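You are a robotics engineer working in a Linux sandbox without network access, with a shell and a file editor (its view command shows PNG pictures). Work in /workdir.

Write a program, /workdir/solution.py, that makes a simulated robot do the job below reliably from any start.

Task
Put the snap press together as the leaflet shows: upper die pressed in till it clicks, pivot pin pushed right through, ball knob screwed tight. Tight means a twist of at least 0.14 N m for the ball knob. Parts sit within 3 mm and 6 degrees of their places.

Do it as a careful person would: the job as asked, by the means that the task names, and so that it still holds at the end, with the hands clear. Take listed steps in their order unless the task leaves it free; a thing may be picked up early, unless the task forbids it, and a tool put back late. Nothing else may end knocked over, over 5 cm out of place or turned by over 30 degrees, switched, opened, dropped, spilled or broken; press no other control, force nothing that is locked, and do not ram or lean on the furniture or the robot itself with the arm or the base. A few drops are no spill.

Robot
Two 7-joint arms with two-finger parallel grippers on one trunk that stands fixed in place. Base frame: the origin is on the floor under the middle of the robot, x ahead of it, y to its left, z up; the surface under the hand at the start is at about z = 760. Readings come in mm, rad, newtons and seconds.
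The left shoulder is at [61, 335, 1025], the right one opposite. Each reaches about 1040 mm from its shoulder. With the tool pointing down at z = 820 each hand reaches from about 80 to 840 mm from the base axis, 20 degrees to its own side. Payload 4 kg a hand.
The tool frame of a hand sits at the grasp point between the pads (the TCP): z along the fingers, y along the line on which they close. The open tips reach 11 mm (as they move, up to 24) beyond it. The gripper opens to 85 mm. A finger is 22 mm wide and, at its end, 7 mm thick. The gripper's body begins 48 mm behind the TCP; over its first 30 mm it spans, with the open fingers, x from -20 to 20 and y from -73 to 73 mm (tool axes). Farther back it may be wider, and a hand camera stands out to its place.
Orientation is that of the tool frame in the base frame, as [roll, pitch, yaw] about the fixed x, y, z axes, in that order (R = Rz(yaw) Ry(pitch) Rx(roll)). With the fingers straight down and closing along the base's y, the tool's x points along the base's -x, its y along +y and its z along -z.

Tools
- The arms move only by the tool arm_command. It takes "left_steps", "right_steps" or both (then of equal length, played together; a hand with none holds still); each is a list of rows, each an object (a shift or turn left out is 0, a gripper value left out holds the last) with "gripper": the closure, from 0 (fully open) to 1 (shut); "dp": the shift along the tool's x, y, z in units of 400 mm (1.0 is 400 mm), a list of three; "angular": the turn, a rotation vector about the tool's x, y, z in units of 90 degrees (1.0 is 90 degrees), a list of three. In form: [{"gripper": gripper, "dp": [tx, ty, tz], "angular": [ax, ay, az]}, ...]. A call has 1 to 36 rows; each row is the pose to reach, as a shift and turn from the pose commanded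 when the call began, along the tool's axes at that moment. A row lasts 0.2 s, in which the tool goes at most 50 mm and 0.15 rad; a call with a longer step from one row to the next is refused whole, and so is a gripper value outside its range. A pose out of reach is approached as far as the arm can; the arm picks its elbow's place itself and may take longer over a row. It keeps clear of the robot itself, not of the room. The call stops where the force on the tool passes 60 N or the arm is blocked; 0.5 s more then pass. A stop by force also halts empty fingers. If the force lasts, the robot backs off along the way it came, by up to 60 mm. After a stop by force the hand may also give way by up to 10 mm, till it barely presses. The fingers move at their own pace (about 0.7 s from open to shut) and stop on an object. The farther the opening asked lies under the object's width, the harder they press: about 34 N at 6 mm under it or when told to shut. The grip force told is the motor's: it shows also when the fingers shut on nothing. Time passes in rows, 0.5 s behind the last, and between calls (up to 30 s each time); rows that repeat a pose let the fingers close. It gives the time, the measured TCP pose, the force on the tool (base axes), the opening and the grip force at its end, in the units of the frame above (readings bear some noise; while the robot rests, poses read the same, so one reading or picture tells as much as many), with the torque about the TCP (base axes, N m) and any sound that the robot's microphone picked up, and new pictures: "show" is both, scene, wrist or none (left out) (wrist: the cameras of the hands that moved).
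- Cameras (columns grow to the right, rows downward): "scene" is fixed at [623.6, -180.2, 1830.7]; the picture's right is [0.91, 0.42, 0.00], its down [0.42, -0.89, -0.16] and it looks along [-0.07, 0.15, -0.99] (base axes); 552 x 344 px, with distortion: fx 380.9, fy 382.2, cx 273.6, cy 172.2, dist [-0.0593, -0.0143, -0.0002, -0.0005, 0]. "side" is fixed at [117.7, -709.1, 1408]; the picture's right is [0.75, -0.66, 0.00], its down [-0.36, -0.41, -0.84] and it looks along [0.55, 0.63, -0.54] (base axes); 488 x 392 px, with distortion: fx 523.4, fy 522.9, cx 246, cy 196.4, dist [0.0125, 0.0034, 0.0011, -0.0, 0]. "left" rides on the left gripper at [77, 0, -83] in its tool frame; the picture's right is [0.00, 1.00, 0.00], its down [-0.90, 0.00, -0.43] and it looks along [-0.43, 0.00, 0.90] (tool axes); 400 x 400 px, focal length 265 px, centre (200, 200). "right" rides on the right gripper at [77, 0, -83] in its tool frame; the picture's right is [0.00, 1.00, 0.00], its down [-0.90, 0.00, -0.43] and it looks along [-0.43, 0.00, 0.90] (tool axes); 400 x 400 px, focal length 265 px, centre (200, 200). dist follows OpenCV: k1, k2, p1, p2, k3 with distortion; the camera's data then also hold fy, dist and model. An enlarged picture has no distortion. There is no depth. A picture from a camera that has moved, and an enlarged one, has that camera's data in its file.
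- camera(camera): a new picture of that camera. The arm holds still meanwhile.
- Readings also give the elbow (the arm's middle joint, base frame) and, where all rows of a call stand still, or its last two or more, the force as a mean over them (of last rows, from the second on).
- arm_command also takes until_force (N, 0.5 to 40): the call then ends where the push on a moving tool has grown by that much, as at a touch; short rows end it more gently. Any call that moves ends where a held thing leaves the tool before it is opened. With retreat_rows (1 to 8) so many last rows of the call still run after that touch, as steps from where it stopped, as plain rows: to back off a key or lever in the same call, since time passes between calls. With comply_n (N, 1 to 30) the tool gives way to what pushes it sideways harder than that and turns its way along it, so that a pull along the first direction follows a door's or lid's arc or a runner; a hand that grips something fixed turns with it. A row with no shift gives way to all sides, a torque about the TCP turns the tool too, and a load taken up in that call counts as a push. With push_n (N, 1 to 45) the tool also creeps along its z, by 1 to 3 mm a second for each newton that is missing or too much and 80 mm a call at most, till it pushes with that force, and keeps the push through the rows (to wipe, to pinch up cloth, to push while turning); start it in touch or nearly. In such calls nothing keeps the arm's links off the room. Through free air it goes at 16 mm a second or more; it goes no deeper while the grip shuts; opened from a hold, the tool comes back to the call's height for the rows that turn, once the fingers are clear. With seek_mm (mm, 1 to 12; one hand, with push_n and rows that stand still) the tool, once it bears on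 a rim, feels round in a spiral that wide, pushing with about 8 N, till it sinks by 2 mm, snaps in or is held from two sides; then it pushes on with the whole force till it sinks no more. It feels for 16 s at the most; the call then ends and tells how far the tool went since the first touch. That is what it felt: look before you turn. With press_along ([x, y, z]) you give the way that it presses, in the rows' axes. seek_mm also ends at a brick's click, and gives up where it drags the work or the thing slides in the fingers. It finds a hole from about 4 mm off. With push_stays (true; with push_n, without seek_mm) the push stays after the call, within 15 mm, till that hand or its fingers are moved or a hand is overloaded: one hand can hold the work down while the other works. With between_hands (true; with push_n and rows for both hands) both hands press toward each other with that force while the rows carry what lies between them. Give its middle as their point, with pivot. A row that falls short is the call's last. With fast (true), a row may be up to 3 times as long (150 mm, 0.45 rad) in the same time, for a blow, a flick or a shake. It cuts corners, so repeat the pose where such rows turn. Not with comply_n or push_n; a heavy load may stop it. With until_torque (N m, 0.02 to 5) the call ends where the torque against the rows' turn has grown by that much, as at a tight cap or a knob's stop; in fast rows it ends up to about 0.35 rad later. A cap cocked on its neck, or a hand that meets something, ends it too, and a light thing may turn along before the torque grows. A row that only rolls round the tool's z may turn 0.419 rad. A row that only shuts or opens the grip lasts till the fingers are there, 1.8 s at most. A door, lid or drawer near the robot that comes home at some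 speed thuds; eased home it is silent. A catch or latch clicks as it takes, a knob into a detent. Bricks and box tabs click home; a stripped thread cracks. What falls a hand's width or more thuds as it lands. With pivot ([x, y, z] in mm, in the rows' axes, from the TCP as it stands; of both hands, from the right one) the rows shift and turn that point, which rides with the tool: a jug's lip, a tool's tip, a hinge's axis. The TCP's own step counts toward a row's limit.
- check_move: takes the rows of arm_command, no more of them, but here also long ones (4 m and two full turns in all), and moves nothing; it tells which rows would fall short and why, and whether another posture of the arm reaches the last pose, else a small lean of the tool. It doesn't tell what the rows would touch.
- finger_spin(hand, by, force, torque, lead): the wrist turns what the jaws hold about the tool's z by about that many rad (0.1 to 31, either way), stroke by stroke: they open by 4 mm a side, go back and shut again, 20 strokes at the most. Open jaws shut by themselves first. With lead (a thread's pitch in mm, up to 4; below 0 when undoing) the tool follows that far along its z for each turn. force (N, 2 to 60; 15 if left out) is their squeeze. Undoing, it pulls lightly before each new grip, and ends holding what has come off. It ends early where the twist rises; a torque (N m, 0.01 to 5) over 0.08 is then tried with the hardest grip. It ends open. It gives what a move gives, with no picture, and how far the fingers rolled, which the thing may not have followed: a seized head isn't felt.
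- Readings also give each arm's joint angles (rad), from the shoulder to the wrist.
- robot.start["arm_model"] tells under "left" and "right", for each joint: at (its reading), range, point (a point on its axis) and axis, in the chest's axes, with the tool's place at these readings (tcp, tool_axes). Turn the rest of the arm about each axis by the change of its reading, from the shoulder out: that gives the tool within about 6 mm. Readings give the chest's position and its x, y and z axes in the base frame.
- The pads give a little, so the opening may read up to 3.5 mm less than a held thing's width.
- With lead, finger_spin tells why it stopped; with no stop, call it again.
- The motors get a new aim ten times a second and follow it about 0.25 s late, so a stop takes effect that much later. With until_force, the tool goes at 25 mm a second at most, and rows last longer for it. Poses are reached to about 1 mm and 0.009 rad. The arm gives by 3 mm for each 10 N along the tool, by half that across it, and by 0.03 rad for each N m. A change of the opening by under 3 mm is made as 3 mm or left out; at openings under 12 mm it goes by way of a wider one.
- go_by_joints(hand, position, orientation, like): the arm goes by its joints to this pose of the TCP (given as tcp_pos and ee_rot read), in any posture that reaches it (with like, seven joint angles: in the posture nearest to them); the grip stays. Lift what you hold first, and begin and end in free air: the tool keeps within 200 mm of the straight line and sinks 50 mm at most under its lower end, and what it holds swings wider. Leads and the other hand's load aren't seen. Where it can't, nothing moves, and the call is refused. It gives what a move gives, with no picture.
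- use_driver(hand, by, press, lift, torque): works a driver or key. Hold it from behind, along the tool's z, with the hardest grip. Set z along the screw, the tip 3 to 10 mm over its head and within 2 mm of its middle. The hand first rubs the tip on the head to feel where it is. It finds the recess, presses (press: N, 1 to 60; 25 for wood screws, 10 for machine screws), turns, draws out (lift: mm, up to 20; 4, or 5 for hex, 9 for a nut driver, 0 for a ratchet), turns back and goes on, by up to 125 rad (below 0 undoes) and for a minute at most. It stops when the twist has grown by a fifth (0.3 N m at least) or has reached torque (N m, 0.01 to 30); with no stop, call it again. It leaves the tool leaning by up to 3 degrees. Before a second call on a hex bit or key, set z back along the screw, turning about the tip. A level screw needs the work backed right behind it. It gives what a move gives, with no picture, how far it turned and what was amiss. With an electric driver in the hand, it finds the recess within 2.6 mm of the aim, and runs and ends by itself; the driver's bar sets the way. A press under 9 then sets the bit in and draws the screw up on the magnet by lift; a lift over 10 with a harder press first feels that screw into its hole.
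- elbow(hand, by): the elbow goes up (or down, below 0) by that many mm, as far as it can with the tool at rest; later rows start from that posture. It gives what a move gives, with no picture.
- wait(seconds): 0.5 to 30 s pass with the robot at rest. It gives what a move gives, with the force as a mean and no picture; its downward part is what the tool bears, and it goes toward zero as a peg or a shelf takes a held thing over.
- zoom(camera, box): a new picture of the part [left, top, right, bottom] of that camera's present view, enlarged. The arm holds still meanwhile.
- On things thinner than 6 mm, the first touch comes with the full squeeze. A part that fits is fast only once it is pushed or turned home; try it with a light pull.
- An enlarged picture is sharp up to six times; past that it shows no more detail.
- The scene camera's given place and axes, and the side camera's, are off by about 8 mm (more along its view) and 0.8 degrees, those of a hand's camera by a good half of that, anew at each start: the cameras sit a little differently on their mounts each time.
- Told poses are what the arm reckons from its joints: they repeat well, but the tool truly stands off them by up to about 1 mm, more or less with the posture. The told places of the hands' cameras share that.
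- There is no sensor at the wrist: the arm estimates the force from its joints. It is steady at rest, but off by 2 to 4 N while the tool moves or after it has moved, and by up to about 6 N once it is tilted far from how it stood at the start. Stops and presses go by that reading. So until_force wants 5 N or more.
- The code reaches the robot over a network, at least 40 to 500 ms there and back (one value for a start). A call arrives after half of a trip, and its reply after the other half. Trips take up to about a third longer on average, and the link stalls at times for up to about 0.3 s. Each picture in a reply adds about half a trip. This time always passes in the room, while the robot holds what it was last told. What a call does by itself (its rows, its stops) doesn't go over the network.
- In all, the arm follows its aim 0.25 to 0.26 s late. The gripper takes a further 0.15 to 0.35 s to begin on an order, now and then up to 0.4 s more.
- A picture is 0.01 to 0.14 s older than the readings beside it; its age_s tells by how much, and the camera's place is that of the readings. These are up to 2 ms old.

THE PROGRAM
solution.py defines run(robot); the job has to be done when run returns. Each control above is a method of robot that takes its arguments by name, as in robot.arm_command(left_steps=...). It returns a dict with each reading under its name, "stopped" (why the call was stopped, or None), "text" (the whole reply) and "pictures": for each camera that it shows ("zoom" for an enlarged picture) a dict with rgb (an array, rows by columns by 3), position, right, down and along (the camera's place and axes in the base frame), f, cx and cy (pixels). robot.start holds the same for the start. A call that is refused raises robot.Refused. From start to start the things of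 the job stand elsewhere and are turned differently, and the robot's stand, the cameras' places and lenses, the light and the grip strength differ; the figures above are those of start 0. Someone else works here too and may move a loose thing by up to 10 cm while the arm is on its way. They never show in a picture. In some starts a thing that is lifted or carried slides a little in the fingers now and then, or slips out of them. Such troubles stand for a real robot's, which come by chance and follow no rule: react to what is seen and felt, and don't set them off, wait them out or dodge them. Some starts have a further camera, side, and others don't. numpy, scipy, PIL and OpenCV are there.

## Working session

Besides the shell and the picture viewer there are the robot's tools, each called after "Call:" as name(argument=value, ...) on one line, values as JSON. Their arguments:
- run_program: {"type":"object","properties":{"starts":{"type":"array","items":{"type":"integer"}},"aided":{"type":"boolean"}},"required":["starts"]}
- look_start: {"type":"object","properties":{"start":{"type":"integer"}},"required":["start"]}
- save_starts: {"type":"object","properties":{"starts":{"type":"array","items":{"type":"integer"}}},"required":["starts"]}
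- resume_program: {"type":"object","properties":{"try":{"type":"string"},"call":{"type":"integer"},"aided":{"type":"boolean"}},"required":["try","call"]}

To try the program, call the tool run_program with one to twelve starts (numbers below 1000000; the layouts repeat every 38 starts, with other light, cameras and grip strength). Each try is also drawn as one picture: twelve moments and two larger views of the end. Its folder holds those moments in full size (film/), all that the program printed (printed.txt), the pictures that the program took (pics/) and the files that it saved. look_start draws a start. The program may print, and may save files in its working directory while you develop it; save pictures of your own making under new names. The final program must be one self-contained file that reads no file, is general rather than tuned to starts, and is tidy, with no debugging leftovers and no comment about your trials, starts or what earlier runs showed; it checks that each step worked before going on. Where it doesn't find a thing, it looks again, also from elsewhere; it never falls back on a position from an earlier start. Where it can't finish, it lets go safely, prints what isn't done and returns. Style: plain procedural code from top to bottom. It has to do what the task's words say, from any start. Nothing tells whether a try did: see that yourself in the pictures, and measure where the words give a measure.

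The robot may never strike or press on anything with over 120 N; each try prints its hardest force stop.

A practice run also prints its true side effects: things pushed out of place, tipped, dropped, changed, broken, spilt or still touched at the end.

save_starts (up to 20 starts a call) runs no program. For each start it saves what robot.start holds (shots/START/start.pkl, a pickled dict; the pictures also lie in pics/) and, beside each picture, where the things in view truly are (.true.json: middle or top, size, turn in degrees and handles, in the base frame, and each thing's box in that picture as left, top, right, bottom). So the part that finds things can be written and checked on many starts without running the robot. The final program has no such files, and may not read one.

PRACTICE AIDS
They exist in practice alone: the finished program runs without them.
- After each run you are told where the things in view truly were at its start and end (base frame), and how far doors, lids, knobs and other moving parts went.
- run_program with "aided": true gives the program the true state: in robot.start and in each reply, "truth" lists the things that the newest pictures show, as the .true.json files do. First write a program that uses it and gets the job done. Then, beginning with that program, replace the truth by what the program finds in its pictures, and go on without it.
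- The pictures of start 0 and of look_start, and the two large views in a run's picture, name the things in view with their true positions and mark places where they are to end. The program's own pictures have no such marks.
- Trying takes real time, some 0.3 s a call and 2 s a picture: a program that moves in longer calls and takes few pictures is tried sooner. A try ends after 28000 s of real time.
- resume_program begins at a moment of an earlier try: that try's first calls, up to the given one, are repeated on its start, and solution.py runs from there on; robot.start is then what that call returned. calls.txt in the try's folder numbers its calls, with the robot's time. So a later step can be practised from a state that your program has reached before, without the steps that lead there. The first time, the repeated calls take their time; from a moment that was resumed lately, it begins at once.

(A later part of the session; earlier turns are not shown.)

```bash
cd /workdir; cat dev/p1_shapes.py; cat dev/p2_arm.py
```

```text
"""Put the snap press together as its leaflet shows.

Poses are 4 x 4 matrices, lengths are in mm. Every thing is a few convex solids; the same
solids serve to find it in the pictures and to keep the arms clear of it.
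"""
import itertools

import cv2
import numpy as np
from scipy.sparse.csgraph import dijkstra
from scipy.spatial import ConvexHull
from scipy.spatial.distance import cdist
from scipy.spatial.transform import Rotation

TABLE = 760.0
HANDS = ("left", "right")
OTHER = {"left": "right", "right": "left"}
SIDE = {"left": 1, "right": -1}

link = {}      # the robot and its newest readings
arms = {}      # hand -> its kinematic model
eyes = {}      # camera -> correction of its told pose
things = {}    # name -> pose of each thing that stands on the table
fitted = {}    # name -> pose, in the frame's axes, of each part that is in the press
held = {}      # hand -> (name, pose in the tool's axes)
chance = np.random.default_rng(0)


# ---------------------------------------------------------------- poses

inv = np.linalg.inv
norm = np.linalg.norm


def shift(x=0.0, y=0.0, z=0.0):
    pose = np.eye(4)
    pose[:3, 3] = x, y, z
    return pose


def spin(vector):
    pose = np.eye(4)
    pose[:3, :3] = Rotation.from_rotvec(vector).as_matrix()
    return pose


def turn(axis, degrees):
    return spin(np.eye(3)["xyz".index(axis)] * np.radians(degrees))


def unit(vector):
    return vector / norm(vector, axis=-1, keepdims=True)


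def placed(pose, points):
    """The points, carried by a pose or by each of a stack of poses."""
    return np.asarray(points, float) @ pose[..., :3, :3].swapaxes(-1, -2) + pose[..., None, :3, 3]


def rotation_of(pose):
    return Rotation.from_matrix(pose[..., :3, :3]).as_rotvec()


def heading(pose):
    return np.degrees(np.arctan2(pose[1, 0], pose[0, 0]))


def degrees_between(a, b):
    return np.degrees(np.arccos(np.clip(np.sum(a * b, -1), -1, 1)))


def raised(pose, height):
    return shift(z=height) @ pose


# ---------------------------------------------------------------- shapes

DIAGONALS = unit(np.array([d for d in itertools.product((-1.0, 0, 1), repeat=3) if any(d)]))
UP = (0, 0, 1)


def circle(radius, z, count=36):
    angle = np.arange(count) * 2 * np.pi / count
    return np.c_[radius * np.cos(angle), radius * np.sin(angle), np.full(count, float(z))]


def lathe(*profile, count=36):
    return np.vstack([circle(radius, z, count) for radius, z in profile])


def grid(xs, ys, zs):
    return np.array(list(itertools.product(*map(np.atleast_1d, (xs, ys, zs)))), float)


def oblong(x0, x1, y0, y1, z):
    return np.array([(x0, y0, z), (x1, y0, z), (x1, y1, z), (x0, y1, z)], float)


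def slab(core, radius, z0, z1, fillet):
    """A polygon grown by radius and drawn out along z, with rounded rims."""
    profile = [(radius - fillet * (1 - np.cos(a)), z) for a in np.radians([0, 30, 60, 90])
               for z in (z0 + fillet * (1 - np.sin(a)), z1 - fillet * (1 - np.sin(a)))]
    core = np.c_[np.array(core, float)[:, :2], np.zeros(len(core))]
    return (core[:, None] + lathe(*profile, count=24)).reshape(-1, 3)


def on_edge(points):
    """A shape drawn in x and y, stood up into x and z."""
    return points[:, [0, 2, 1]]


def solid(points):
    hull = ConvexHull(points)
    points = points[hull.vertices]
    normals = unit(np.unique(np.r_[hull.equations[:, :3], DIAGONALS].round(2), axis=0))
    return {"points": points, "normals": normals, "reach": (points @ normals.T).max(0),
            "low": points.min(0), "high": points.max(0)}


def shape(solids, lines=()):
    """Convex solids, and closed lines (with the way that they face) that show on them."""
    return {"solids": [solid(points) for points in solids], "lines": lines}


# The frame's origin is on the table under the ram; x points to the column, -y to the pin's head.
ANVIL, GUIDE_TOP, FORK_FLOOR, FORK_TOP, CHEEK = 39.5, 151.8, 197.0, 223.0, 16.0
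PIVOT = np.array([85.3, 0, 208.2])
STUD = -185.0
CHEEK_CORE = oblong(68.7, 107.4, 200.6, 219.4, 0)
LEVER_SIDE = np.array([(19, 11, 0), (19, -11, 0), (-105, -11, 0), (-178, 0, 0), (-178, 11, 0)], float)
BALL = [(18 * np.cos(a), 19 + 18 * np.sin(a)) for a in np.radians(np.linspace(-30, 88, 11))]
LEAFLET_FACE = shift(0, -60, 0) @ turn("x", 63)

SHAPES = {
    "frame": shape(
        [slab(oblong(-52.5, 112.8, -27.6, 27.6, 0), 22.3, 1.6, 19.2, 3.4),
         lathe((21.8, 19.2), (17.9, ANVIL)),
         slab(oblong(-12.6, 12.6, -12.6, 12.6, 0), 8.3, 112.2, GUIDE_TOP, 1.5),
         lathe((20.75, GUIDE_TOP), (20.75, 155), (20.25, 155.5)),
         on_edge(slab([(19, 115.4), (75, 106.8), (75, 155.9), (19, 148.8)], 3, -15.8, 15.8, 3)),
         on_edge(slab([(75.4, 20), (117.2, 20), (109.3, 194), (64.6, 194), (58.1, 160.7)], 3, -15.8, 15.8, 3)),
         on_edge(slab(CHEEK_CORE, 3.6, 7, CHEEK, 0.5)),
         on_edge(slab(CHEEK_CORE, 3.6, -CHEEK, -7, 0.5))],
        [(circle(4.7, ANVIL), UP), (circle(17.6, ANVIL), UP), (circle(17.9, 155.5), UP),
         (oblong(-8.4, 8.4, -8.4, 8.4, GUIDE_TOP), UP),
         (on_edge(circle(4.4, CHEEK)) + PIVOT, (0, 1, 0)), (on_edge(circle(4.4, -CHEEK)) + PIVOT, (0, -1, 0))]),
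    "lower die": shape([lathe((11.5, 12), (12, 12.5), (12, 30.4), (11.4, 31)), lathe((4, 0), (4.5, 0.5), (4.5, 12))]),
    "spring": shape([lathe((14.2, 0), (15.5, 1.3), (15.5, 30.7), (14.2, 32))]),
    "ram": shape([lathe((15, 80), (16.5, 81.5), (16.5, 91.5), (15, 93)), grid((-8, 8), (-8, 8), (0, 80))],
                 [(circle(15.2, 93), UP)]),
    "upper die": shape([lathe((10.3, 0), (11, 0.7), (11, 15.3), (10.3, 16)), lathe((3.8, 16), (3.8, 23), (2.8, 25))]),
    "lever": shape(
        [on_edge(np.r_[LEVER_SIDE + (0, 0, 6), LEVER_SIDE - (0, 0, 6)]),
         lathe((7.5, -1), (9, 0.5), (9, 10), (8, 11)) + (STUD, 0, 0),
         lathe((4, 11), (4, 22), (3.2, 23)) + (STUD, 0, 0)],
        [(oblong(-178, 18, -5.7, 5.7, 11), UP),
         (on_edge(circle(4.5, 6)), (0, 1, 0)), (on_edge(circle(4.5, -6)), (0, -1, 0))]),
    "pin": shape([lathe((8.3, 0), (9, 0.7), (9, 11.3), (8.3, 12)), lathe((2.3, -38), (3.8, -35.3), (3.8, 0))]),
    "knob": shape([lathe((10.5, 0), *BALL)]),
    "rack": shape([grid((-70, 70), (-28, 28), (0, 26))]),
    "cradle": shape([grid((-20, 20), (-20, 20), (0, 19))]),
    "leaflet": shape([np.r_[placed(LEAFLET_FACE, grid((-212, 212), (0, 300), (-5, 0))), grid((-212, 212), 120, 0)]]),
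}

SEATS = {
    "lower die": shift(z=ANVIL - 12),
    "spring": shift(z=GUIDE_TOP),
    "ram": shift(z=FORK_FLOOR - 93),
    "upper die": shift(z=FORK_FLOOR - 93 - 16),
    "lever": shift(*PIVOT),
    "pin": shift(*PIVOT) @ shift(y=-CHEEK) @ turn("x", 90),
    "knob": shift(*PIVOT) @ shift(STUD, 0, 11),
}


def scene(without=()):
    """All that stands on the table, as name -> pose."""
    poses = dict(things)
    poses.update({name: things["frame"] @ pose for name, pose in fitted.items()})
    return {name: pose for name, pose in poses.items() if name not in without}


# ---------------------------------------------------------------- the robot's body

CAMERA = shift(77, 0, -83) @ turn("y", -25.45) @ turn("z", 90)
DOWN = turn("y", 180)
SWIVELS = np.radians([-40, -20, 0, 15, 30, 45, 60, 80])


def tip(width):
    """How far the fingertips reach beyond the TCP at this opening."""
    return np.sqrt(57 ** 2 - (width / 2 - 5.5) ** 2) - 33


def hand_balls(width):
    """The gripper as balls (x, y, z, radius) in the tool's axes."""
    y, z = width / 2, tip(width)
    knuckle, elbow = np.array([0, y + 23, z - 50]), np.array([0, 56 + width / 11, -66 - width / 4])
    finger = [(grid((-7.5, -2.5, 2.5, 7.5), y + 3.5, z - np.arange(3.5, 36, 5)), 3.5),
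              (grid(0, y + 6.7, z - np.arange(11, 40, 6)), 7),
              (grid((-7, 7), y + np.array([7, 15, 23]), z - 46), 7.5),
              (np.linspace(knuckle, elbow, 4)[1:], 14)]
    finger += [(np.linspace((x, y + 7, z - 62), (x, 14, -76), 3), 8) for x in (-11.5, 11.5)]
    body = [(grid(0, (-22, 0, 22), (-69, -88)), 22), (circle(27, -112, 8), 14),
            (grid(0, 0, np.arange(-130, -260, -30)), 42), (grid(-42, (-5, 5), (-95, -112)), 17),
            (grid(82, (-4, 4), -99), 23), (grid(55, 0, -115), 12), (grid(60, (-30, 0, 30), -150), 25)]
    parts = finger + [(points * (1, -1, 1), radius) for points, radius in finger] + body
    return np.vstack([np.c_[points, np.full(len(points), radius)] for points, radius in parts])


def part_balls(name, pose):
    """A part as small balls along the edges of its solids' boxes."""
    balls = []
    for piece in SHAPES[name]["solids"]:
        low, high = piece["low"], piece["high"]
        radius = min(high - low) / 2
        axes = [np.linspace(a + radius, b - radius, 1 + int((b - a - 1.5 * radius) // radius)) for a, b in zip(low, high)]
        centres = placed(pose, grid(*axes))
        balls.append(np.c_[centres, np.full(len(centres), radius * 1.2)])
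    return np.vstack(balls)


def load_arm(model, chest):
    arm = {"at": np.array(model["at"]), "range": np.array(model["range"]), "axis": unit(np.array(model["axis"])),
           "point": np.array(model["point"]) + chest, "tool": shift(*(np.array(model["tcp"]) + chest))}
    arm["tool"][:3, :3] = Rotation.from_matrix(np.array(model["tool_axes"]).T).as_matrix()
    tool, points, axes = (value[0] for value in forward(arm, np.zeros(7)))
    arm.update(shoulder=points[1], lengths=np.diff(np.r_[points[[1, 3, 5], 2], tool[2, 3]]),
               signs=axes.sum(1).round(), upright=tool[:3, :3])
    return arm


def forward(arm, angles):
    """Tool poses, and points and axes of the joints, for a stack of postures."""
    angles = np.atleast_2d(angles)
    pose = np.tile(np.eye(4), (len(angles), 1, 1))
    points, axes = [], []
    for point, axis, change in zip(arm["point"], arm["axis"], (angles - arm["at"]).T):
        points.append(pose[:, :3, :3] @ point + pose[:, :3, 3])
        axes.append(pose[:, :3, :3] @ axis)
        pose[:, :3, :3] = pose[:, :3, :3] @ Rotation.from_rotvec(change[:, None] * axis).as_matrix()
        pose[:, :3, 3] = points[-1] - pose[:, :3, :3] @ point
    return pose @ arm["tool"], np.stack(points, 1), np.stack(axes, 1)


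def exact_posture(hand, pose, angles):
    """The posture next to the given one that puts the tool at the pose."""
    arm = arms[hand]
    for _ in range(12):
        tool, points, axes = (value[0] for value in forward(arm, angles))
        error = np.r_[(pose[:3, 3] - tool[:3, 3]) / 300, rotation_of(pose @ inv(tool))]
        rates = np.c_[np.cross(axes, tool[:3, 3] - points) / 300, axes]
        step = rates @ np.linalg.solve(rates.T @ rates + 1e-3 * np.eye(6), error)
        angles = np.clip(angles + step / max(1, 2 * abs(step).max()), *(arm["range"] + (0.04, -0.04)).T)
    return angles


def ball_joint(rotation):
    """Both ways to make a rotation from turns about z, y and z."""
    first = np.arctan2(rotation[..., 1, 2], rotation[..., 0, 2])
    second = np.arccos(np.clip(rotation[..., 2, 2], -1, 1))
    third = np.arctan2(rotation[..., 2, 1], -rotation[..., 2, 0])
    other = [first - np.copysign(np.pi, first), -second, third - np.copysign(np.pi, third)]
    return np.stack([first, second, third], -1), np.stack(other, -1)


def all_postures(hand, poses):
    """For each pose: angles [..., swivel, branch, 7], elbows, wrist, and whether it is in reach."""
    arm = arms[hand]
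    upper, fore, last = arm["lengths"]
    wrist = (poses[..., :3, 3] - last * poses[..., :3, 2])[..., None, :]
    span = norm(wrist - arm["shoulder"], axis=-1, keepdims=True)
    along = (wrist - arm["shoulder"]) / span
    sideways = unit(np.cross(UP, along))
    out = np.cos(SWIVELS)[:, None] * np.cross(along, sideways) + SIDE[hand] * np.sin(SWIVELS)[:, None] * sideways
    cosine = np.clip((upper ** 2 + span ** 2 - fore ** 2) / (2 * upper * span), -0.9999, 0.9999)
    u = cosine * along + np.sqrt(1 - cosine ** 2) * out
    elbow = arm["shoulder"] + upper * u
    v = unit(wrist - elbow)
    hinge = np.cross(out, along)
    shoulders = ball_joint(np.stack([np.cross(hinge, u), hinge, u], -1))
    wrists = ball_joint(np.stack([np.cross(hinge, v), hinge, v], -2) @ (poses[..., None, :3, :3] @ arm["upright"].T))
    bend = np.radians(degrees_between(u, v))[..., None]
    angles = np.stack([np.concatenate([s, bend, w], -1) for s in shoulders for w in wrists], -2)
    return angles * arm["signs"], elbow, wrist, span[..., 0, 0] < upper + fore - 6


def arm_balls(hand, elbow, wrist):
    """Upper arm and forearm as balls, with some room to spare."""
    shoulder = arms[hand]["shoulder"]
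    centres = [shoulder + (elbow - shoulder) * t for t in (0.4, 0.55, 0.7, 0.85)]
    centres += [elbow + (wrist - elbow) * t for t in (0, 0.2, 0.4, 0.6, 0.8, 1)]
    return np.stack(centres, -2), np.array([62.0] * 5 + [56.0] * 5)


def tool_balls(hand):
    """The gripper as it is now, with what it holds."""
    balls = hand_balls(opening(hand))
    return np.r_[balls, part_balls(*held[hand])] if hand in held else balls


def body_balls(hand, angles, balls):
    tools, points, _ = forward(arms[hand], angles)
    centres, radii = arm_balls(hand, points[:, 3], points[:, 5])
    return np.concatenate([centres, placed(tools, balls[:, :3])], 1), np.r_[radii, balls[:, 3]]


def room_gap(centres, radii, obstacles, far=40.0):
    """The least gap between each set of balls and the table or the obstacles."""
    points = centres.reshape(-1, 3)
    radii = np.broadcast_to(radii, centres.shape[:-1]).ravel()
    gaps = np.minimum(points[:, 2] - TABLE - radii, far)
    for name, pose in obstacles.items():
        solids = SHAPES[name]["solids"]
        corners = placed(pose, np.vstack([grid(*zip(piece["low"], piece["high"])) for piece in solids]))
        near = np.flatnonzero(points[:, 2] - radii - far < corners[:, 2].max())
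        near = near[np.maximum(corners.min(0) - points[near], points[near] - corners.max(0)).max(1) < radii[near] + far]
        local = placed(inv(pose), points[near])
        for piece in solids:
            close = np.maximum(piece["low"] - local, local - piece["high"]).max(1) - radii[near] < gaps[near]
            index = near[close]
            depth = (local[close] @ piece["normals"].T - piece["reach"]).max(1)
            gaps[index] = np.minimum(gaps[index], depth - radii[index])
    return gaps.reshape(centres.shape[:-1]).min(-1)


def ball_gap(centres, radii, others, far=40.0):
    """The least gap between each set of balls and some other balls (x, y, z, radius)."""
    points = centres.reshape(-1, 3)
    radii = np.broadcast_to(radii, centres.shape[:-1]).ravel()
    gaps = np.full(len(points), far)
    for group in (others[others[:, 3] < 12], others[others[:, 3] >= 12]):
        if len(group):
            low, high = (group[:, :3] - group[:, 3:]).min(0), (group[:, :3] + group[:, 3:]).max(0)
            near = np.flatnonzero(np.maximum(low - points, points - high).max(1) < radii + far)
            gaps[near] = np.minimum(gaps[near], (cdist(points[near], group[:, :3]) - group[:, 3]).min(1) - radii[near])
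    return gaps.reshape(centres.shape[:-1]).min(-1)


def robot_balls(hand, other_angles=None):
    """What this hand's arm must keep clear of: the trunk's post, both arms' feet and the other arm."""
    feet = [np.c_[grid(*arms[side]["shoulder"][:2], np.arange(780, 1050, 60)), np.full(5, 58)] for side in HANDS]
    post = np.c_[grid(0, 0, np.arange(780, 1700, 50)), np.full(19, 55)]
    other = OTHER[hand]
    centres, radii = body_balls(other, posture(other) if other_angles is None else other_angles, tool_balls(other))
    return np.vstack(feet + [post, np.c_[centres[0], radii]])


def best_postures(hand, paths, obstacles, others):
    """For each path of tool poses, its easiest first posture and that one's strain (inf if there is none)."""
    angles, elbow, wrist, in_reach = all_postures(hand, paths)
    low, high = arms[hand]["range"].T
    margin = np.minimum(angles - low, high - angles).min(-1)
    centres, radii = arm_balls(hand, elbow, wrist)
    gap = np.minimum(room_gap(centres, radii, obstacles), ball_gap(centres, radii, others))[..., None]
    strain = (np.maximum(0, 0.5 - margin) * 4 + np.maximum(0, 0.6 - abs(angles[..., 5])) * 4
              + np.maximum(0, 0.75 - angles[..., 3]) * 4 + np.maximum(0, 30 - gap) / 30
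              + 0.3 * abs(SWIVELS - 0.3)[:, None] + 0.3 * (angles[..., 1] < 0))
    strain[(margin < 0.12) | (gap < 0) | ~in_reach[..., None, None]] = np.inf
    jumps = abs(np.diff(angles, axis=1)).max(-1).max(1, initial=0)
    strain = np.where(jumps < 1.2, strain.max(1) + 0.5 * jumps, np.inf).reshape(len(paths), -1)
    first = angles[:, 0].reshape(len(paths), -1, 7)
    pick = (strain + 0.06 * abs(first - posture(hand)).sum(-1)).argmin(1)
    rows = np.arange(len(paths))
    return first[rows, pick], strain[rows, pick]


# ---------------------------------------------------------------- readings and moves

def call(control, **arguments):
    reply = getattr(link["robot"], control)(**arguments)
    link.update({key: value for key, value in reply.items() if key.startswith(HANDS)})
    return reply


def tool(hand):
    pose = shift(*link[hand + "_tcp_pos"])
    pose[:3, :3] = Rotation.from_euler("xyz", link[hand + "_ee_rot"]).as_matrix()
    return pose


def posture(hand):
    return np.array(link[hand + "_joint angles"])


def opening(hand):
    return link[hand + "_opening"]


def force(hand):
    return np.array(link[hand + "_ft_force"])


def rows_to(hand, goal, step):
    """Rows for a straight move, of at most step mm each."""
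    change = inv(tool(hand)) @ goal
    way, angle = change[:3, 3], rotation_of(change)
    count = int(np.clip(np.ceil(max(norm(way) / step, norm(angle) / 0.09)), 1, 36))
    return [{"dp": list(way * t / 400), "angular": list(angle * t * 2 / np.pi)} for t in np.arange(1, count + 1) / count]


def glide(hand, goal, step=20.0, **options):
    """Move the tool straight to the goal."""
    return call("arm_command", **{hand + "_steps": rows_to(hand, goal, step)}, **options)


def settle(hand, goal, step=20.0, within=0.35):
    """Move straight to the goal through free air, and correct till the tool is there."""
    for _ in range(5):
        if glide(hand, goal, step)["stopped"]:
            return False
        if norm(tool(hand)[:3, 3] - goal[:3, 3]) < within and norm(rotation_of(inv(goal) @ tool(hand))) < 0.006:
            return True
    return norm(tool(hand)[:3, 3] - goal[:3, 3]) < within + 1.5


def set_jaws(hand, width):
    call("arm_command", **{hand + "_steps": [{"gripper": float(np.clip(1 - width / 85, 0, 1))}] * 2})
    return opening(hand)


def find_way(hand, start, goal, obstacles):
    """Postures from start to goal between which the arm can swing freely, or None."""
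    balls, others = tool_balls(hand), robot_balls(hand)

    def gaps(angles):
        centres, radii = body_balls(hand, angles, balls)
        return np.minimum(room_gap(centres, radii, obstacles), ball_gap(centres, radii, others))

    ends = np.array([start, goal])
    end_gaps = gaps(ends)

    def free(angles):
        away = abs(angles[:, None] - ends).max(-1)
        return gaps(angles) >= np.minimum(24, (end_gaps - 2 + 40 * away).min(1))

    nodes = [start, goal]
    for angles, pose in zip(ends, forward(arms[hand], ends)[0]):
        nodes += [exact_posture(hand, raised(pose, up) @ shift(z=-back), angles)
                  for up, back in ((70, 0), (0, 70), (160, 30), (280, 0))]
    nodes += list(start + chance.random((70, 1)) * (goal - start) + chance.normal(0, 0.45, (70, 7)))
    nodes = np.clip(nodes, *(arms[hand]["range"] + (0.1, -0.1)).T)
    nodes = np.r_[ends, nodes[2:][free(nodes[2:])]]
    weights = (1.5, 1.5, 1, 1, 0.6, 0.6, 0.3)
    lengths = cdist(nodes * weights, nodes * weights) + 0.1
    cleared = set()
    for _ in range(250):
        before = dijkstra(lengths, indices=1, return_predecessors=True)[1]
        if before[0] < 0:
            break
        way = [0]
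        while way[-1] != 1:
            way.append(before[way[-1]])
        for a, b in zip(way, way[1:]):
            if (a, b) not in cleared:
                if not free(np.linspace(nodes[a], nodes[b], 3 + int(norm((nodes[a] - nodes[b]) * weights) / 0.04))).all():
                    lengths[a, b] = lengths[b, a] = 0
                    break
                cleared.add((a, b))
        else:
            return nodes[way]
    return None


def short_swings(hand, start, goal):
    """Ends of swings so short that the tool's way in each is nearly straight."""
    middle = (start + goal) / 2
    a, b, c = forward(arms[hand], [start, middle, goal])[0][:, :3, 3]
    if norm(b - (a + c) / 2) < 18 and abs(goal - start).max() < 1.6:
        return [goal]
    return short_swings(hand, start, middle) + short_swings(hand, middle, goal)


def travel(hand, pose, angles):
    """Bring the tool to a pose in free air, in the given posture, round all that is in the way."""
    goal = exact_posture(hand, pose, angles)
    for _ in range(4):
        way = find_way(hand, posture(hand), goal, scene())
        if way is None:
            continue
        stops = [stop for a, b in zip(way, way[1:]) for stop in short_swings(hand, a, b)]
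        poses = list(forward(arms[hand], stops)[0][:-1]) + [pose]
        try:
            for stop, there in zip(stops, poses):
                reply = call("go_by_joints", hand=hand, position=list(there[:3, 3]), like=list(stop),
                             orientation=list(Rotation.from_matrix(there[:3, :3]).as_euler("xyz")))
                if reply["stopped"]:
                    break
            else:
                return True
        except link["robot"].Refused:
            continue
    return False


def rate_paths(hand, paths, widths, obstacles, load=None, least=1.5, others=None):
    """Cost (inf if it can't be done) and first posture for each straight path of tool poses."""
    paths = np.array(paths)
    others = robot_balls(hand) if others is None else others
    cost, angles = np.full(len(paths), np.inf), np.zeros((len(paths), 7))
    balls = np.vstack([hand_balls(width) for width in widths] + ([] if load is None else [load]))
    good = np.flatnonzero(all_postures(hand, paths)[3].all(1))
    gap = np.full(len(paths), np.inf)
    for k in reversed(range(paths.shape[1])):
        centres = placed(paths[good, k], balls[:, :3])
        gap[good] = np.minimum(gap[good], room_gap(centres, balls[:, 3], obstacles, 10))
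        gap[good] = np.minimum(gap[good], ball_gap(centres, balls[:, 3], others, 10))
        good = good[gap[good] > least]
    if len(good):
        angles[good], strain = best_postures(hand, paths[good], obstacles, others)
        cost[good] = strain + np.maximum(0, 6 - gap[good]) / 3
    return cost, angles


def go_to_best(hand, poses, extra=0.0):
    """Travel to the easiest of these poses; gives its number, or None."""
    load = part_balls(*held[hand]) if hand in held else None
    cost, angles = rate_paths(hand, np.array(poses)[:, None], [opening(hand)], scene(), load, least=12)
    cost = cost + extra + 0.1 * abs(angles - posture(hand)).sum(1)
    for best in np.argsort(cost)[:3]:
        if np.isfinite(cost[best]) and travel(hand, poses[best], angles[best]):
            return best
    return None


def park(hand):
    """Take the hand out of the other's way and out of the scene camera's view."""
    spot = shift(210, SIDE[hand] * 560, 1120)
    if norm(tool(hand)[:3, 3] - spot[:3, 3]) > 20:
        go_to_best(hand, [spot @ turn("z", angle) @ DOWN for angle in range(0, 360, 30)])


def wake(robot):
    link.update(robot.start, robot=robot)
    for hand in HANDS:
        arms[hand] = load_arm(robot.start["arm_model"][hand], np.array(robot.start["chest position"]))
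    eyes.update({camera: np.eye(4) for camera in robot.start["pictures"]})
```

```bash
cd /workdir; cat dev/meas.py; cat dev/base0.py; cat dev/m1.py dev/rect.py; cat mont.py; ls shots/0 shots/0/pics; cat shots/0/pics/000_scene.true.json | head -c 3500; nproc; free -g
```

```text
import numpy as np, cv2, pickle
from scipy.spatial import ConvexHull
from scipy.spatial.transform import Rotation as Rot
from scipy.optimize import least_squares
from scipy.ndimage import map_coordinates
from rect import tile
def Rz(a): return Rot.from_euler('z',a,degrees=True).as_matrix()
def circle(r,z,n=40):
    a=np.arange(n)*2*np.pi/n; return np.stack([r*np.cos(a),r*np.sin(a),np.full(n,float(z))],1)
def lathe(*prof,n=40): return np.vstack([circle(r,z,n) for r,z in prof])
def slab(poly,r,z0,z1,f):
    """convex polygon core (already inset), corner radius r, edge fillet f, along z"""
    a=np.radians([0,30,60,90]); prof=[(r-f+f*np.cos(t),z) for t in a for z in (z1-f+f*np.sin(t),z0+f-f*np.sin(t))]
    return (np.c_[np.array(poly,float),np.zeros(len(poly))][:,None]+lathe(*prof,n=24)[None]).reshape(-1,3)
def rect(x0,x1,y0,y1,r): return [(x0+r,y0+r),(x1-r,y0+r),(x1-r,y1-r),(x0+r,y1-r)]
def xz(p): return p[:,[0,2,1]]
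def build(solids,curves):
    V=np.vstack(list(solids)+[c for c,n in curves]); k=np.cumsum([0]+[len(s) for s in solids]+[len(c) for c,n in curves])
    return V,k
def samples(model,C,Rc,K,step=6,shape=(400,400)):
    solids,curves=model; V,k=build(solids,curves)
    q=(V-C)@Rc; uv=K[1:]+K[0]*q[:,:2]/q[:,2:]
    I=[];J=[];O=[];hulls=[]
    for s in range(len(solids)):
        h=k[s]+cv2.convexHull(uv[k[s]:k[s+1]].astype(np.float32),returnPoints=False)[:,0]; hulls.append(h)
    loops=hulls+[np.arange(k[len(solids)+i],k[len(solids)+i+1]) for i in range(len(curves))]
    out=[]
    for o,h in enumerate(loops):
        if o>=len(solids):
            c,n=curves[o-len(solids)]; d=C-c[0]
            if np.dot(n,d)<0.15*np.linalg.norm(d): continue
        j=np.roll(h,-1); L=np.linalg.norm(uv[j]-uv[h],axis=1); cum=np.r_[0,np.cumsum(L)]
        s=np.arange(step/2,cum[-1],step); e=np.searchsorted(cum,s)-1; t=(s-cum[e])/L[e]
        a,b=h[e],j[e]; t3=t*q[a,2]/(t*q[a,2]+(1-t)*q[b,2])
        p=uv[a]+t[:,None]*(uv[b]-uv[a]); T=(uv[b]-uv[a])/L[e][:,None]; N=np.c_[T[:,1],-T[:,0]]
        ok=(p>6).all(1)&(p<np.array(shape[::-1])-6).all(1)
        P=V[a]+t3[:,None]*(V[b]-V[a])
        for s2,sol in enumerate(solids):
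            if s2==o or not ok.any(): continue
            if o<len(solids):
                poly=uv[hulls[s2]].astype(np.float32)
                ins=np.array([cv2.pointPolygonTest(poly,tuple(map(float,x)),True)>-2 if kk else False for x,kk in zip(p,ok)])
                ok&=~ins
            else:
                E=ConvexHull(sol).equations; D=C-P; D/=np.linalg.norm(D,axis=1)[:,None]
                num=-(P@E[:,:3].T+E[:,3]+0.15); den=D@E[:,:3].T
                with np.errstate(all='ignore'): tt=num/den
                tin=np.where(den<0,tt,-1e9).max(1); tout=np.where(den>0,tt,1e9).min(1)
                ok&=~((tout>np.maximum(tin,1.5)))
        out.append(np.c_[a,b,t3,p,N,np.full(len(a),o)][ok])
    return np.vstack(out)
def edges(img,p,N,rng):
    s=np.arange(-rng-1,rng+1.01,0.5); T=np.c_[-N[:,1],N[:,0]]
    prof=0
    for w in (-1.5,0,1.5):
        xy=(p[:,None]+s[None,:,None]*N[:,None]+w*T[:,None]-0.5).astype(np.float32)
        prof=prof+cv2.remap(img,xy[...,0],xy[...,1],cv2.INTER_CUBIC,borderMode=cv2.BORDER_REPLICATE)/3
    g=np.linalg.norm(prof[:,2:]-prof[:,:-2],axis=2); s=s[1:-1]
    pk=(g[:,1:-1]>=g[:,2:])&(g[:,1:-1]>=g[:,:-2])
    sc=pk*g[:,1:-1]*np.exp(-0.5*(s[1:-1]/(0.7*rng))**2); i=sc.argmax(1)+1; r=np.arange(len(p))
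    a,b,c=g[r,i-1],g[r,i],g[r,i+1]
    return s[i]+0.5*np.clip((a-c)/(2*(a-2*b+c)-1e-9),-1,1), b*pk[r,i-1]
def cam(pic,he):
    R=np.array([pic['right'],pic['down'],pic['along']]).T; R=Rot.from_matrix(R).as_matrix()
    return np.array(pic['position'])+R@he[:3], R@Rot.from_rotvec(np.array(he[3:])/300).as_matrix()
def solve(pics,modelf,posef,camf,D,free,ranges,prior={},verbose=True):
    """D dict of scalars. ranges in mm"""
    D=dict(D); D0=dict(D); imgs=[cv2.GaussianBlur(np.sqrt(p['rgb'].astype(np.float32)/255)*255,(0,0),0.7) for p in pics]
    def local(i,D):
        C,Rc=camf(i,D); o,R=posef(D); return R.T@(C-o),R.T@Rc
    Ks=[np.array([p['f'],p['cx'],p['cy']]) for p in pics]
    for rng in ranges:
        m=modelf(D); obs=[]
        for i,p in enumerate(pics):
            C,Rc=local(i,D); S=samples(m,C,Rc,Ks[i],shape=p['rgb'].shape[:2])
            mmpx=np.linalg.norm(C-np.vstack(m[0]).mean(0))/p['f']
            if len(S)==0: obs.append(None); continue
            d,g=edges(imgs[i],S[:,3:5],S[:,5:7],np.ceil(max(2,rng/mmpx)))
            obs.append((S,S[:,3:5]+d[:,None]*S[:,5:7],np.minimum(g/8,1)*(g>2),mmpx))
        def res(x,raw=False):
            E=dict(D); E.update(zip(free,x)); V,k=build(*modelf(E)); out=[]
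            for i,o in enumerate(obs):
                if o is None: continue
                S,e,w,mmpx=o; C,Rc=local(i,E); a,b=S[:,0].astype(int),S[:,1].astype(int)
                q=(V[a]+S[:,2:3]*(V[b]-V[a])-C)@Rc; uv=Ks[i][1:]+Ks[i][0]*q[:,:2]/q[:,2:]
                out.append(((uv-e)*S[:,5:7]).sum(1)*mmpx*w)
            if raw: return out
            return np.concatenate(out+[[(E[k]-D0[k])*prior.get(k,0.05) for k in free]])
        x=np.array([D[k] for k in free],float)
        for _ in range(2):
            r=res(x); Jm=np.stack([(res(x+np.eye(len(x))[k]*0.01)-r)/0.01 for k in range(len(x))],1); dx=np.zeros(len(x))
            for __ in range(8):
                rr=r+Jm@dx; w=1/(1+(rr/max(0.12,rng*0.25))**2); w[-len(x):]=1
                dx=-np.linalg.solve(Jm.T@(Jm*w[:,None]),Jm.T@(w*r))
            x=x+dx
        D.update(zip(free,x))
    if verbose: print('med',[round(float(np.median(np.abs(r))),2) for r in res(x,True)])
    ims=[]
    for i,p in enumerate(pics):
        im=(255*(p['rgb'][...,::-1]/255.)**0.7).astype(np.uint8).copy(); C,Rc=local(i,D)
        for s in samples(modelf(D),C,Rc,Ks[i],shape=p['rgb'].shape[:2]): im[int(s[4]),int(s[3])]=(255,0,255)
        ims.append(im if p['down'][2]<0 else im[::-1,::-1])
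    return D,ims
def frame(D):
    g=type('G',(),D)
    sq=np.array([[-1,-1,0],[1,-1,0],[1,1,0],[-1,1,0.]])*g.sq+[0,0,g.hz1]; up=(0,0,1)
    solids=[slab(rect(g.bx0,g.bx1,-g.by,g.by,g.br),g.br,g.bz0,g.bz,g.bf),
      lathe((g.ar0,g.bz),(g.ar1,g.az)),
      slab(rect(-g.hw,g.hw,-g.hw,g.hw,g.hr),g.hr,g.hz0,g.hz1,g.hf),
      lathe((g.rr,g.hz1),(g.rr,g.rz-0.5),(g.rr-0.5,g.rz)),
      xz(slab([(19,g.m0),(75,g.m1),(75,g.m2),(19,g.m3)],3,-g.cy,g.cy,3)),
      xz(slab([(g.c0,22),(g.c1,22),(g.c2,g.cz-3),(g.c3,g.cz-3),(g.c4,160)],3,-g.cy,g.cy,3)),
      xz(slab(rect(g.kx0,g.kx1,g.cz,g.kz,g.kr),g.kr,g.ky0,g.ky1,g.kf)),xz(slab(rect(g.kx0,g.kx1,g.cz,g.kz,g.kr),g.kr,-g.ky1,-g.ky0,g.kf))]
    curves=[(circle(g.ah,g.az),up),(circle(g.ar1-0.3,g.az),up),(sq,up),(circle(g.ri,g.rz),up),
       (xz(circle(g.ph,g.ky1)+[g.px,g.pz,0]),(0,1,0)),(xz(circle(g.ph,-g.ky1)+[g.px,g.pz,0]),(0,-1,0))]
    return solids,curves
FD=dict(bx0=-75,bx1=135,by=50,br=22,bz0=1,bz=22,bf=5,ar0=20.5,ar1=16.5,az=40,hw=20,hr=6,hz0=110,hz1=152,hf=2,rr=20.5,rz=156,ri=17,sq=8.4,ah=4.7,
  m0=115,m1=110,m2=154,m3=148,cy=16,c0=76,c1=127,c2=113,c3=68,c4=62,cz=197,kx0=68,kx1=116,kz=223,kr=4,ky0=6.6,ky1=16,kf=1.5,px=88,pz=208,ph=4.3)
import numpy as np, pickle
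from scipy.spatial.transform import Rotation as Rot
S = {}
CAM_P = np.array([77., 0, -83]); 
_a=np.array([-0.43,0,0.903]); _a/=np.linalg.norm(_a); _r=np.array([0,1.,0]); _d=np.cross(_a,_r)
CAM_R = np.stack([_r,_d,_a],1)
def unit(v): v=np.asarray(v,float); return v/np.linalg.norm(v)
def note(r):
    S['r']=r
    return r
def pose(h):
    r=S['r']; return np.array(r[h+'_tcp_pos']), Rot.from_euler('xyz', r[h+'_ee_rot']).as_matrix()
def rows_to(h,p,R,grip=None,mm=45,rad=0.13):
    p0,R0=pose(h)
    dp=R0.T@(np.asarray(p)-p0); rv=Rot.from_matrix(R0.T@R).as_rotvec()
    n=int(max(1,np.ceil(np.linalg.norm(dp)/mm),np.ceil(np.linalg.norm(rv)/rad)))
    rows=[dict(dp=list(dp*(i+1)/n/400),angular=list(rv*(i+1)/n/(np.pi/2))) for i in range(n)]
    if grip is not None:
        for r in rows: r['gripper']=grip
    return rows
def move(robot,h,p,R,grip=None,mm=45,rad=0.13,**kw):
    rows=rows_to(h,p,R,grip,mm,rad)
    r=note(robot.arm_command(**{h+'_steps':rows[:36]},**kw))
    if r['stopped']: print('STOP',r['stopped'])
    return r
def joints(robot,h,p,R,**kw):
    return note(robot.go_by_joints(hand=h,position=list(map(float,p)),orientation=list(Rot.from_matrix(R).as_euler('xyz')),**kw))
def look_pose(target,az,el,dist,roll=0):
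    """camera at azimuth az (deg, direction of view), looking down by el; camera above the fingers"""
    az,el=np.radians([az,el])
    a=np.array([np.cos(az)*np.cos(el),np.sin(az)*np.cos(el),-np.sin(el)])
    r=np.array([np.sin(az),-np.cos(az),0]); d=np.cross(a,r)
    Rc=np.stack([r,d,a],1)@Rz(roll); R=Rc@CAM_R.T
    return np.asarray(target)-a*dist-R@CAM_P, R
def proj(pic,P):
    q=(np.atleast_2d(P)-np.array(pic['position']))@np.array([pic['right'],pic['down'],pic['along']]).T
    return np.stack([pic['cx']+pic['f']*q[:,0]/q[:,2],pic['cy']+pic['f']*q[:,1]/q[:,2]],1)
def zoom_at(robot,h,P,half):
    p,R=pose(h); q=CAM_R.T@(R.T@(np.asarray(P)-p)-CAM_P)
    u,v=200+265*q[:2]/q[2]; w=max(33.4,265*half/q[2])
    u=np.clip(u,w,400-w); v=np.clip(v,w,400-w)
    r=robot.zoom(camera=h,box=[float(u-w),float(v-w),float(u+w),float(v+w)])
    pic=r['pictures']['zoom']; pic['tcp']=pose(h); pic['hand']=h
    S.setdefault('pics',[]).append(pic)
    return pic
def Rz(a): return Rot.from_euler('z',a,degrees=True).as_matrix()
DOWN=np.diag([-1.,1,-1])
from meas import *
P=pickle.load(open('../runs/008_start0/pics.pkl','rb'))
off=np.array([p['tcp'][1].T@(np.array(p['position'])-p['tcp'][0]) for p in P]); print(off.mean(0),off.std(0), np.mean([p['tcp'][1].T@p['along'] for p in P],0))
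ids=[i for i in range(24) if i not in (18,22)]; pics=[P[i] for i in ids]
D=dict(FD,x=634+30*np.cos(np.radians(-54)),y=-166+30*np.sin(np.radians(-54)),z=760,yaw=126*2,**{'h%d'%i:0 for i in range(6)})
D.update({'v%d_%d'%(v,k):0 for v in range(6) for k in range(3)})
posef=lambda D:(np.array([D['x'],D['y'],D['z']]),Rz(D['yaw']/2))
def camf(i,D):
    C,R=cam(pics[i],[D['h%d'%k] for k in range(6)]); return C+[D['v%d_%d'%(ids[i]//4,k)] for k in range(3)],R
base=['x','y','yaw']+['h%d'%i for i in range(6)]
D,ims=solve(pics,frame,posef,camf,D,base,[12,10,8,5,3])
print({k:round(D[k],2) for k in base})
vs=[k for k in D if k[0]=='v']
D,ims=solve(pics,frame,posef,camf,D,base+[k for k in FD if k not in('bz0',)]+vs,[3,2,1.5,1,0.7,0.5],prior={k:1.0 for k in vs})
print({k:round(float(D[k]),2) for k in D})
pickle.dump(D,open('D.pkl','wb'))
cv2.imwrite('../pics/m.png',tile([ims[ids.index(i)] for i in (0,1,2,3,5,6,7,11,16,17,19,23)],4))
import numpy as np, cv2
def proj(pic,P):
    q=(np.atleast_2d(P)-np.array(pic['position']))@np.array([pic['right'],pic['down'],pic['along']]).T
    return np.stack([pic['cx']+pic['f']*q[:,0]/q[:,2],pic['cy']+pic['f']*q[:,1]/q[:,2]],1)
def rect(pic,o,ex,ey,xr,yr,s,grid=10,gain=1.0,off=0.5):
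    """plane o+x*ex+y*ey, y up"""
    xs=np.arange(xr[0],xr[1],1/s); ys=np.arange(yr[1],yr[0],-1/s)
    X,Y=np.meshgrid(xs,ys); uv=proj(pic,np.asarray(o)+X.reshape(-1,1)*ex+Y.reshape(-1,1)*ey).astype(np.float32)-off
    im=cv2.remap(np.ascontiguousarray(pic['rgb'][...,::-1]),uv[:,0].reshape(X.shape),uv[:,1].reshape(X.shape),cv2.INTER_CUBIC)
    im=(255*(im/255.)**(1/gain)).astype(np.uint8)
    ov=im.copy()
    if grid:
      for x in np.arange(np.ceil(xr[0]/grid)*grid,xr[1],grid):
        u=int(round((x-xr[0])*s)); cv2.line(ov,(u,0),(u,len(ys)),(255,255,0),1); 
        if round(x/grid)%2==0: cv2.putText(im,'%d'%x,(u-8,12),0,0.4,(0,255,255),1);cv2.putText(ov,'%d'%x,(u-8,12),0,0.4,(0,255,255),1)
      for y in np.arange(np.ceil(yr[0]/grid)*grid,yr[1],grid):
        v=int(round((yr[1]-y)*s)); cv2.line(ov,(0,v),(len(xs),v),(255,255,0),1)
        if round(y/grid)%2==0: cv2.putText(im,'%d'%y,(0,v+4),0,0.4,(0,255,255),1);cv2.putText(ov,'%d'%y,(0,v+4),0,0.4,(0,255,255),1)
    return cv2.addWeighted(im,0.75,ov,0.25,0)
def tile(ims,cols):
    h=max(i.shape[0] for i in ims); w=max(i.shape[1] for i in ims)
    ims=[np.pad(i,((0,h-i.shape[0]),(0,w-i.shape[1]),(0,0))) for i in ims]
    while len(ims)%cols: ims.append(np.zeros_like(ims[0]))
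    return np.vstack([np.hstack(ims[i:i+cols]) for i in range(0,len(ims),cols)])
import sys, cv2, numpy as np
def mont(files, out, cols=3, size=500):
    ims=[]
    for f in files:
        im=cv2.imread(f) if isinstance(f,str) else f
        s=size/max(im.shape[:2])
        im=cv2.resize(im,None,fx=s,fy=s,interpolation=cv2.INTER_CUBIC if s>1 else cv2.INTER_AREA)
        c=np.zeros((size,size,3),np.uint8); c[:im.shape[0],:im.shape[1]]=im
        if isinstance(f,str): cv2.putText(c,'/'.join(f.split('/')[-3::2])[-28:],(3,13),0,0.42,(0,255,255),1)
        ims.append(c)
    while len(ims)%cols: ims.append(np.zeros_like(ims[0]))
    cv2.imwrite(out,np.vstack([np.hstack(ims[i:i+cols]) for i in range(0,len(ims),cols)]))
if __name__=="__main__":
    mont(sys.argv[4:],sys.argv[1],int(sys.argv[2]),int(sys.argv[3]))
shots/0:
pics
start.pkl

shots/0/pics:
000_left.json
000_left.png
000_left.true.json
000_right.json
000_right.png
000_right.true.json
000_scene.json
000_scene.png
000_scene.true.json
000_side.json
000_side.png
000_side.true.json
{"time_s": 0.0, "things": [{"name": "snap press frame", "centre": [634.0, -166.0, 872.0], "size": [210.0, 100.0, 223.0], "yaw": 126.0, "tilt": 0, "foot_top_z": [760.0, 983.0], "box": [253, 186, 301, 266]}, {"name": "lower die", "centre": [656.0, 89.0, 775.0], "size": [24.0, 24.0, 31.0], "yaw": 101.0, "tilt": 0, "foot_top_z": [760.0, 791.0], "box": [317, 141, 326, 150]}, {"name": "return spring", "centre": [482.0, -17.0, 776.0], "size": [31.0, 31.0, 32.0], "yaw": -118.0, "tilt": 0, "foot_top_z": [760.0, 792.0], "box": [243, 148, 255, 161]}, {"name": "square ram", "centre": [718.0, 97.0, 812.0], "size": [33.0, 33.0, 93.0], "yaw": -108.0, "tilt": 180, "foot_top_z": [766.0, 859.0], "box": [339, 140, 354, 156]}, {"name": "press lever", "centre": [468.0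, -221.0, 785.0], "size": [214.0, 18.0, 34.0], "yaw": -88.0, "tilt": 0, "foot_top_z": [768.0, 802.0], "box": [194, 182, 231, 256]}, {"name": "pivot pin", "centre": [651.0, -334.0, 778.0], "size": [18.0, 18.0, 50.0], "yaw": -131.0, "tilt": 90, "foot_top_z": [767.0, 788.0], "box": [248, 276, 261, 294]}, {"name": "upper die", "centre": [579.0, 84.0, 772.0], "size": [22.0, 22.0, 25.0], "yaw": -133.0, "tilt": 180, "foot_top_z": [760.0, 785.0], "box": [292, 133, 300, 142]}, {"name": "ball knob", "centre": [690.0, 11.0, 804.0], "size": [36.0, 36.0, 37.0], "yaw": -108.0, "tilt": 0, "foot_top_z": [786.0, 823.0], "box": [315, 168, 329, 181]}, {"name": "lever rest", "centre": [469.0, -238.0, 768.0], "size": [150.0, 70.0, 16.0], "yaw": -88.0, "tilt": 0, "foot_top_z": [760.0, 776.0], "box": [188, 195, 234, 255]}, {"name": "die rack", "centre": [704.0, 54.0, 779.0], "size": [140.0, 56.0, 38.0], "yaw": -108.0, "tilt": 0, "foot_top_z": [760.0, 798.0], "box": [307, 140, 355, 189]}, {"name": "pin cradle", "centre": [657.0, -340.0, 769.0], "size": [40.0, 40.0, 19.0], "yaw": -131.0, "tilt": 0, "foot_top_z": [760.0, 779.0], "box": [247, 278, 267, 299]}]}2
               total        used        free      shared  buff/cache   available
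Mem:               3           0           3           0           0           3
Swap:              0           0           0
```

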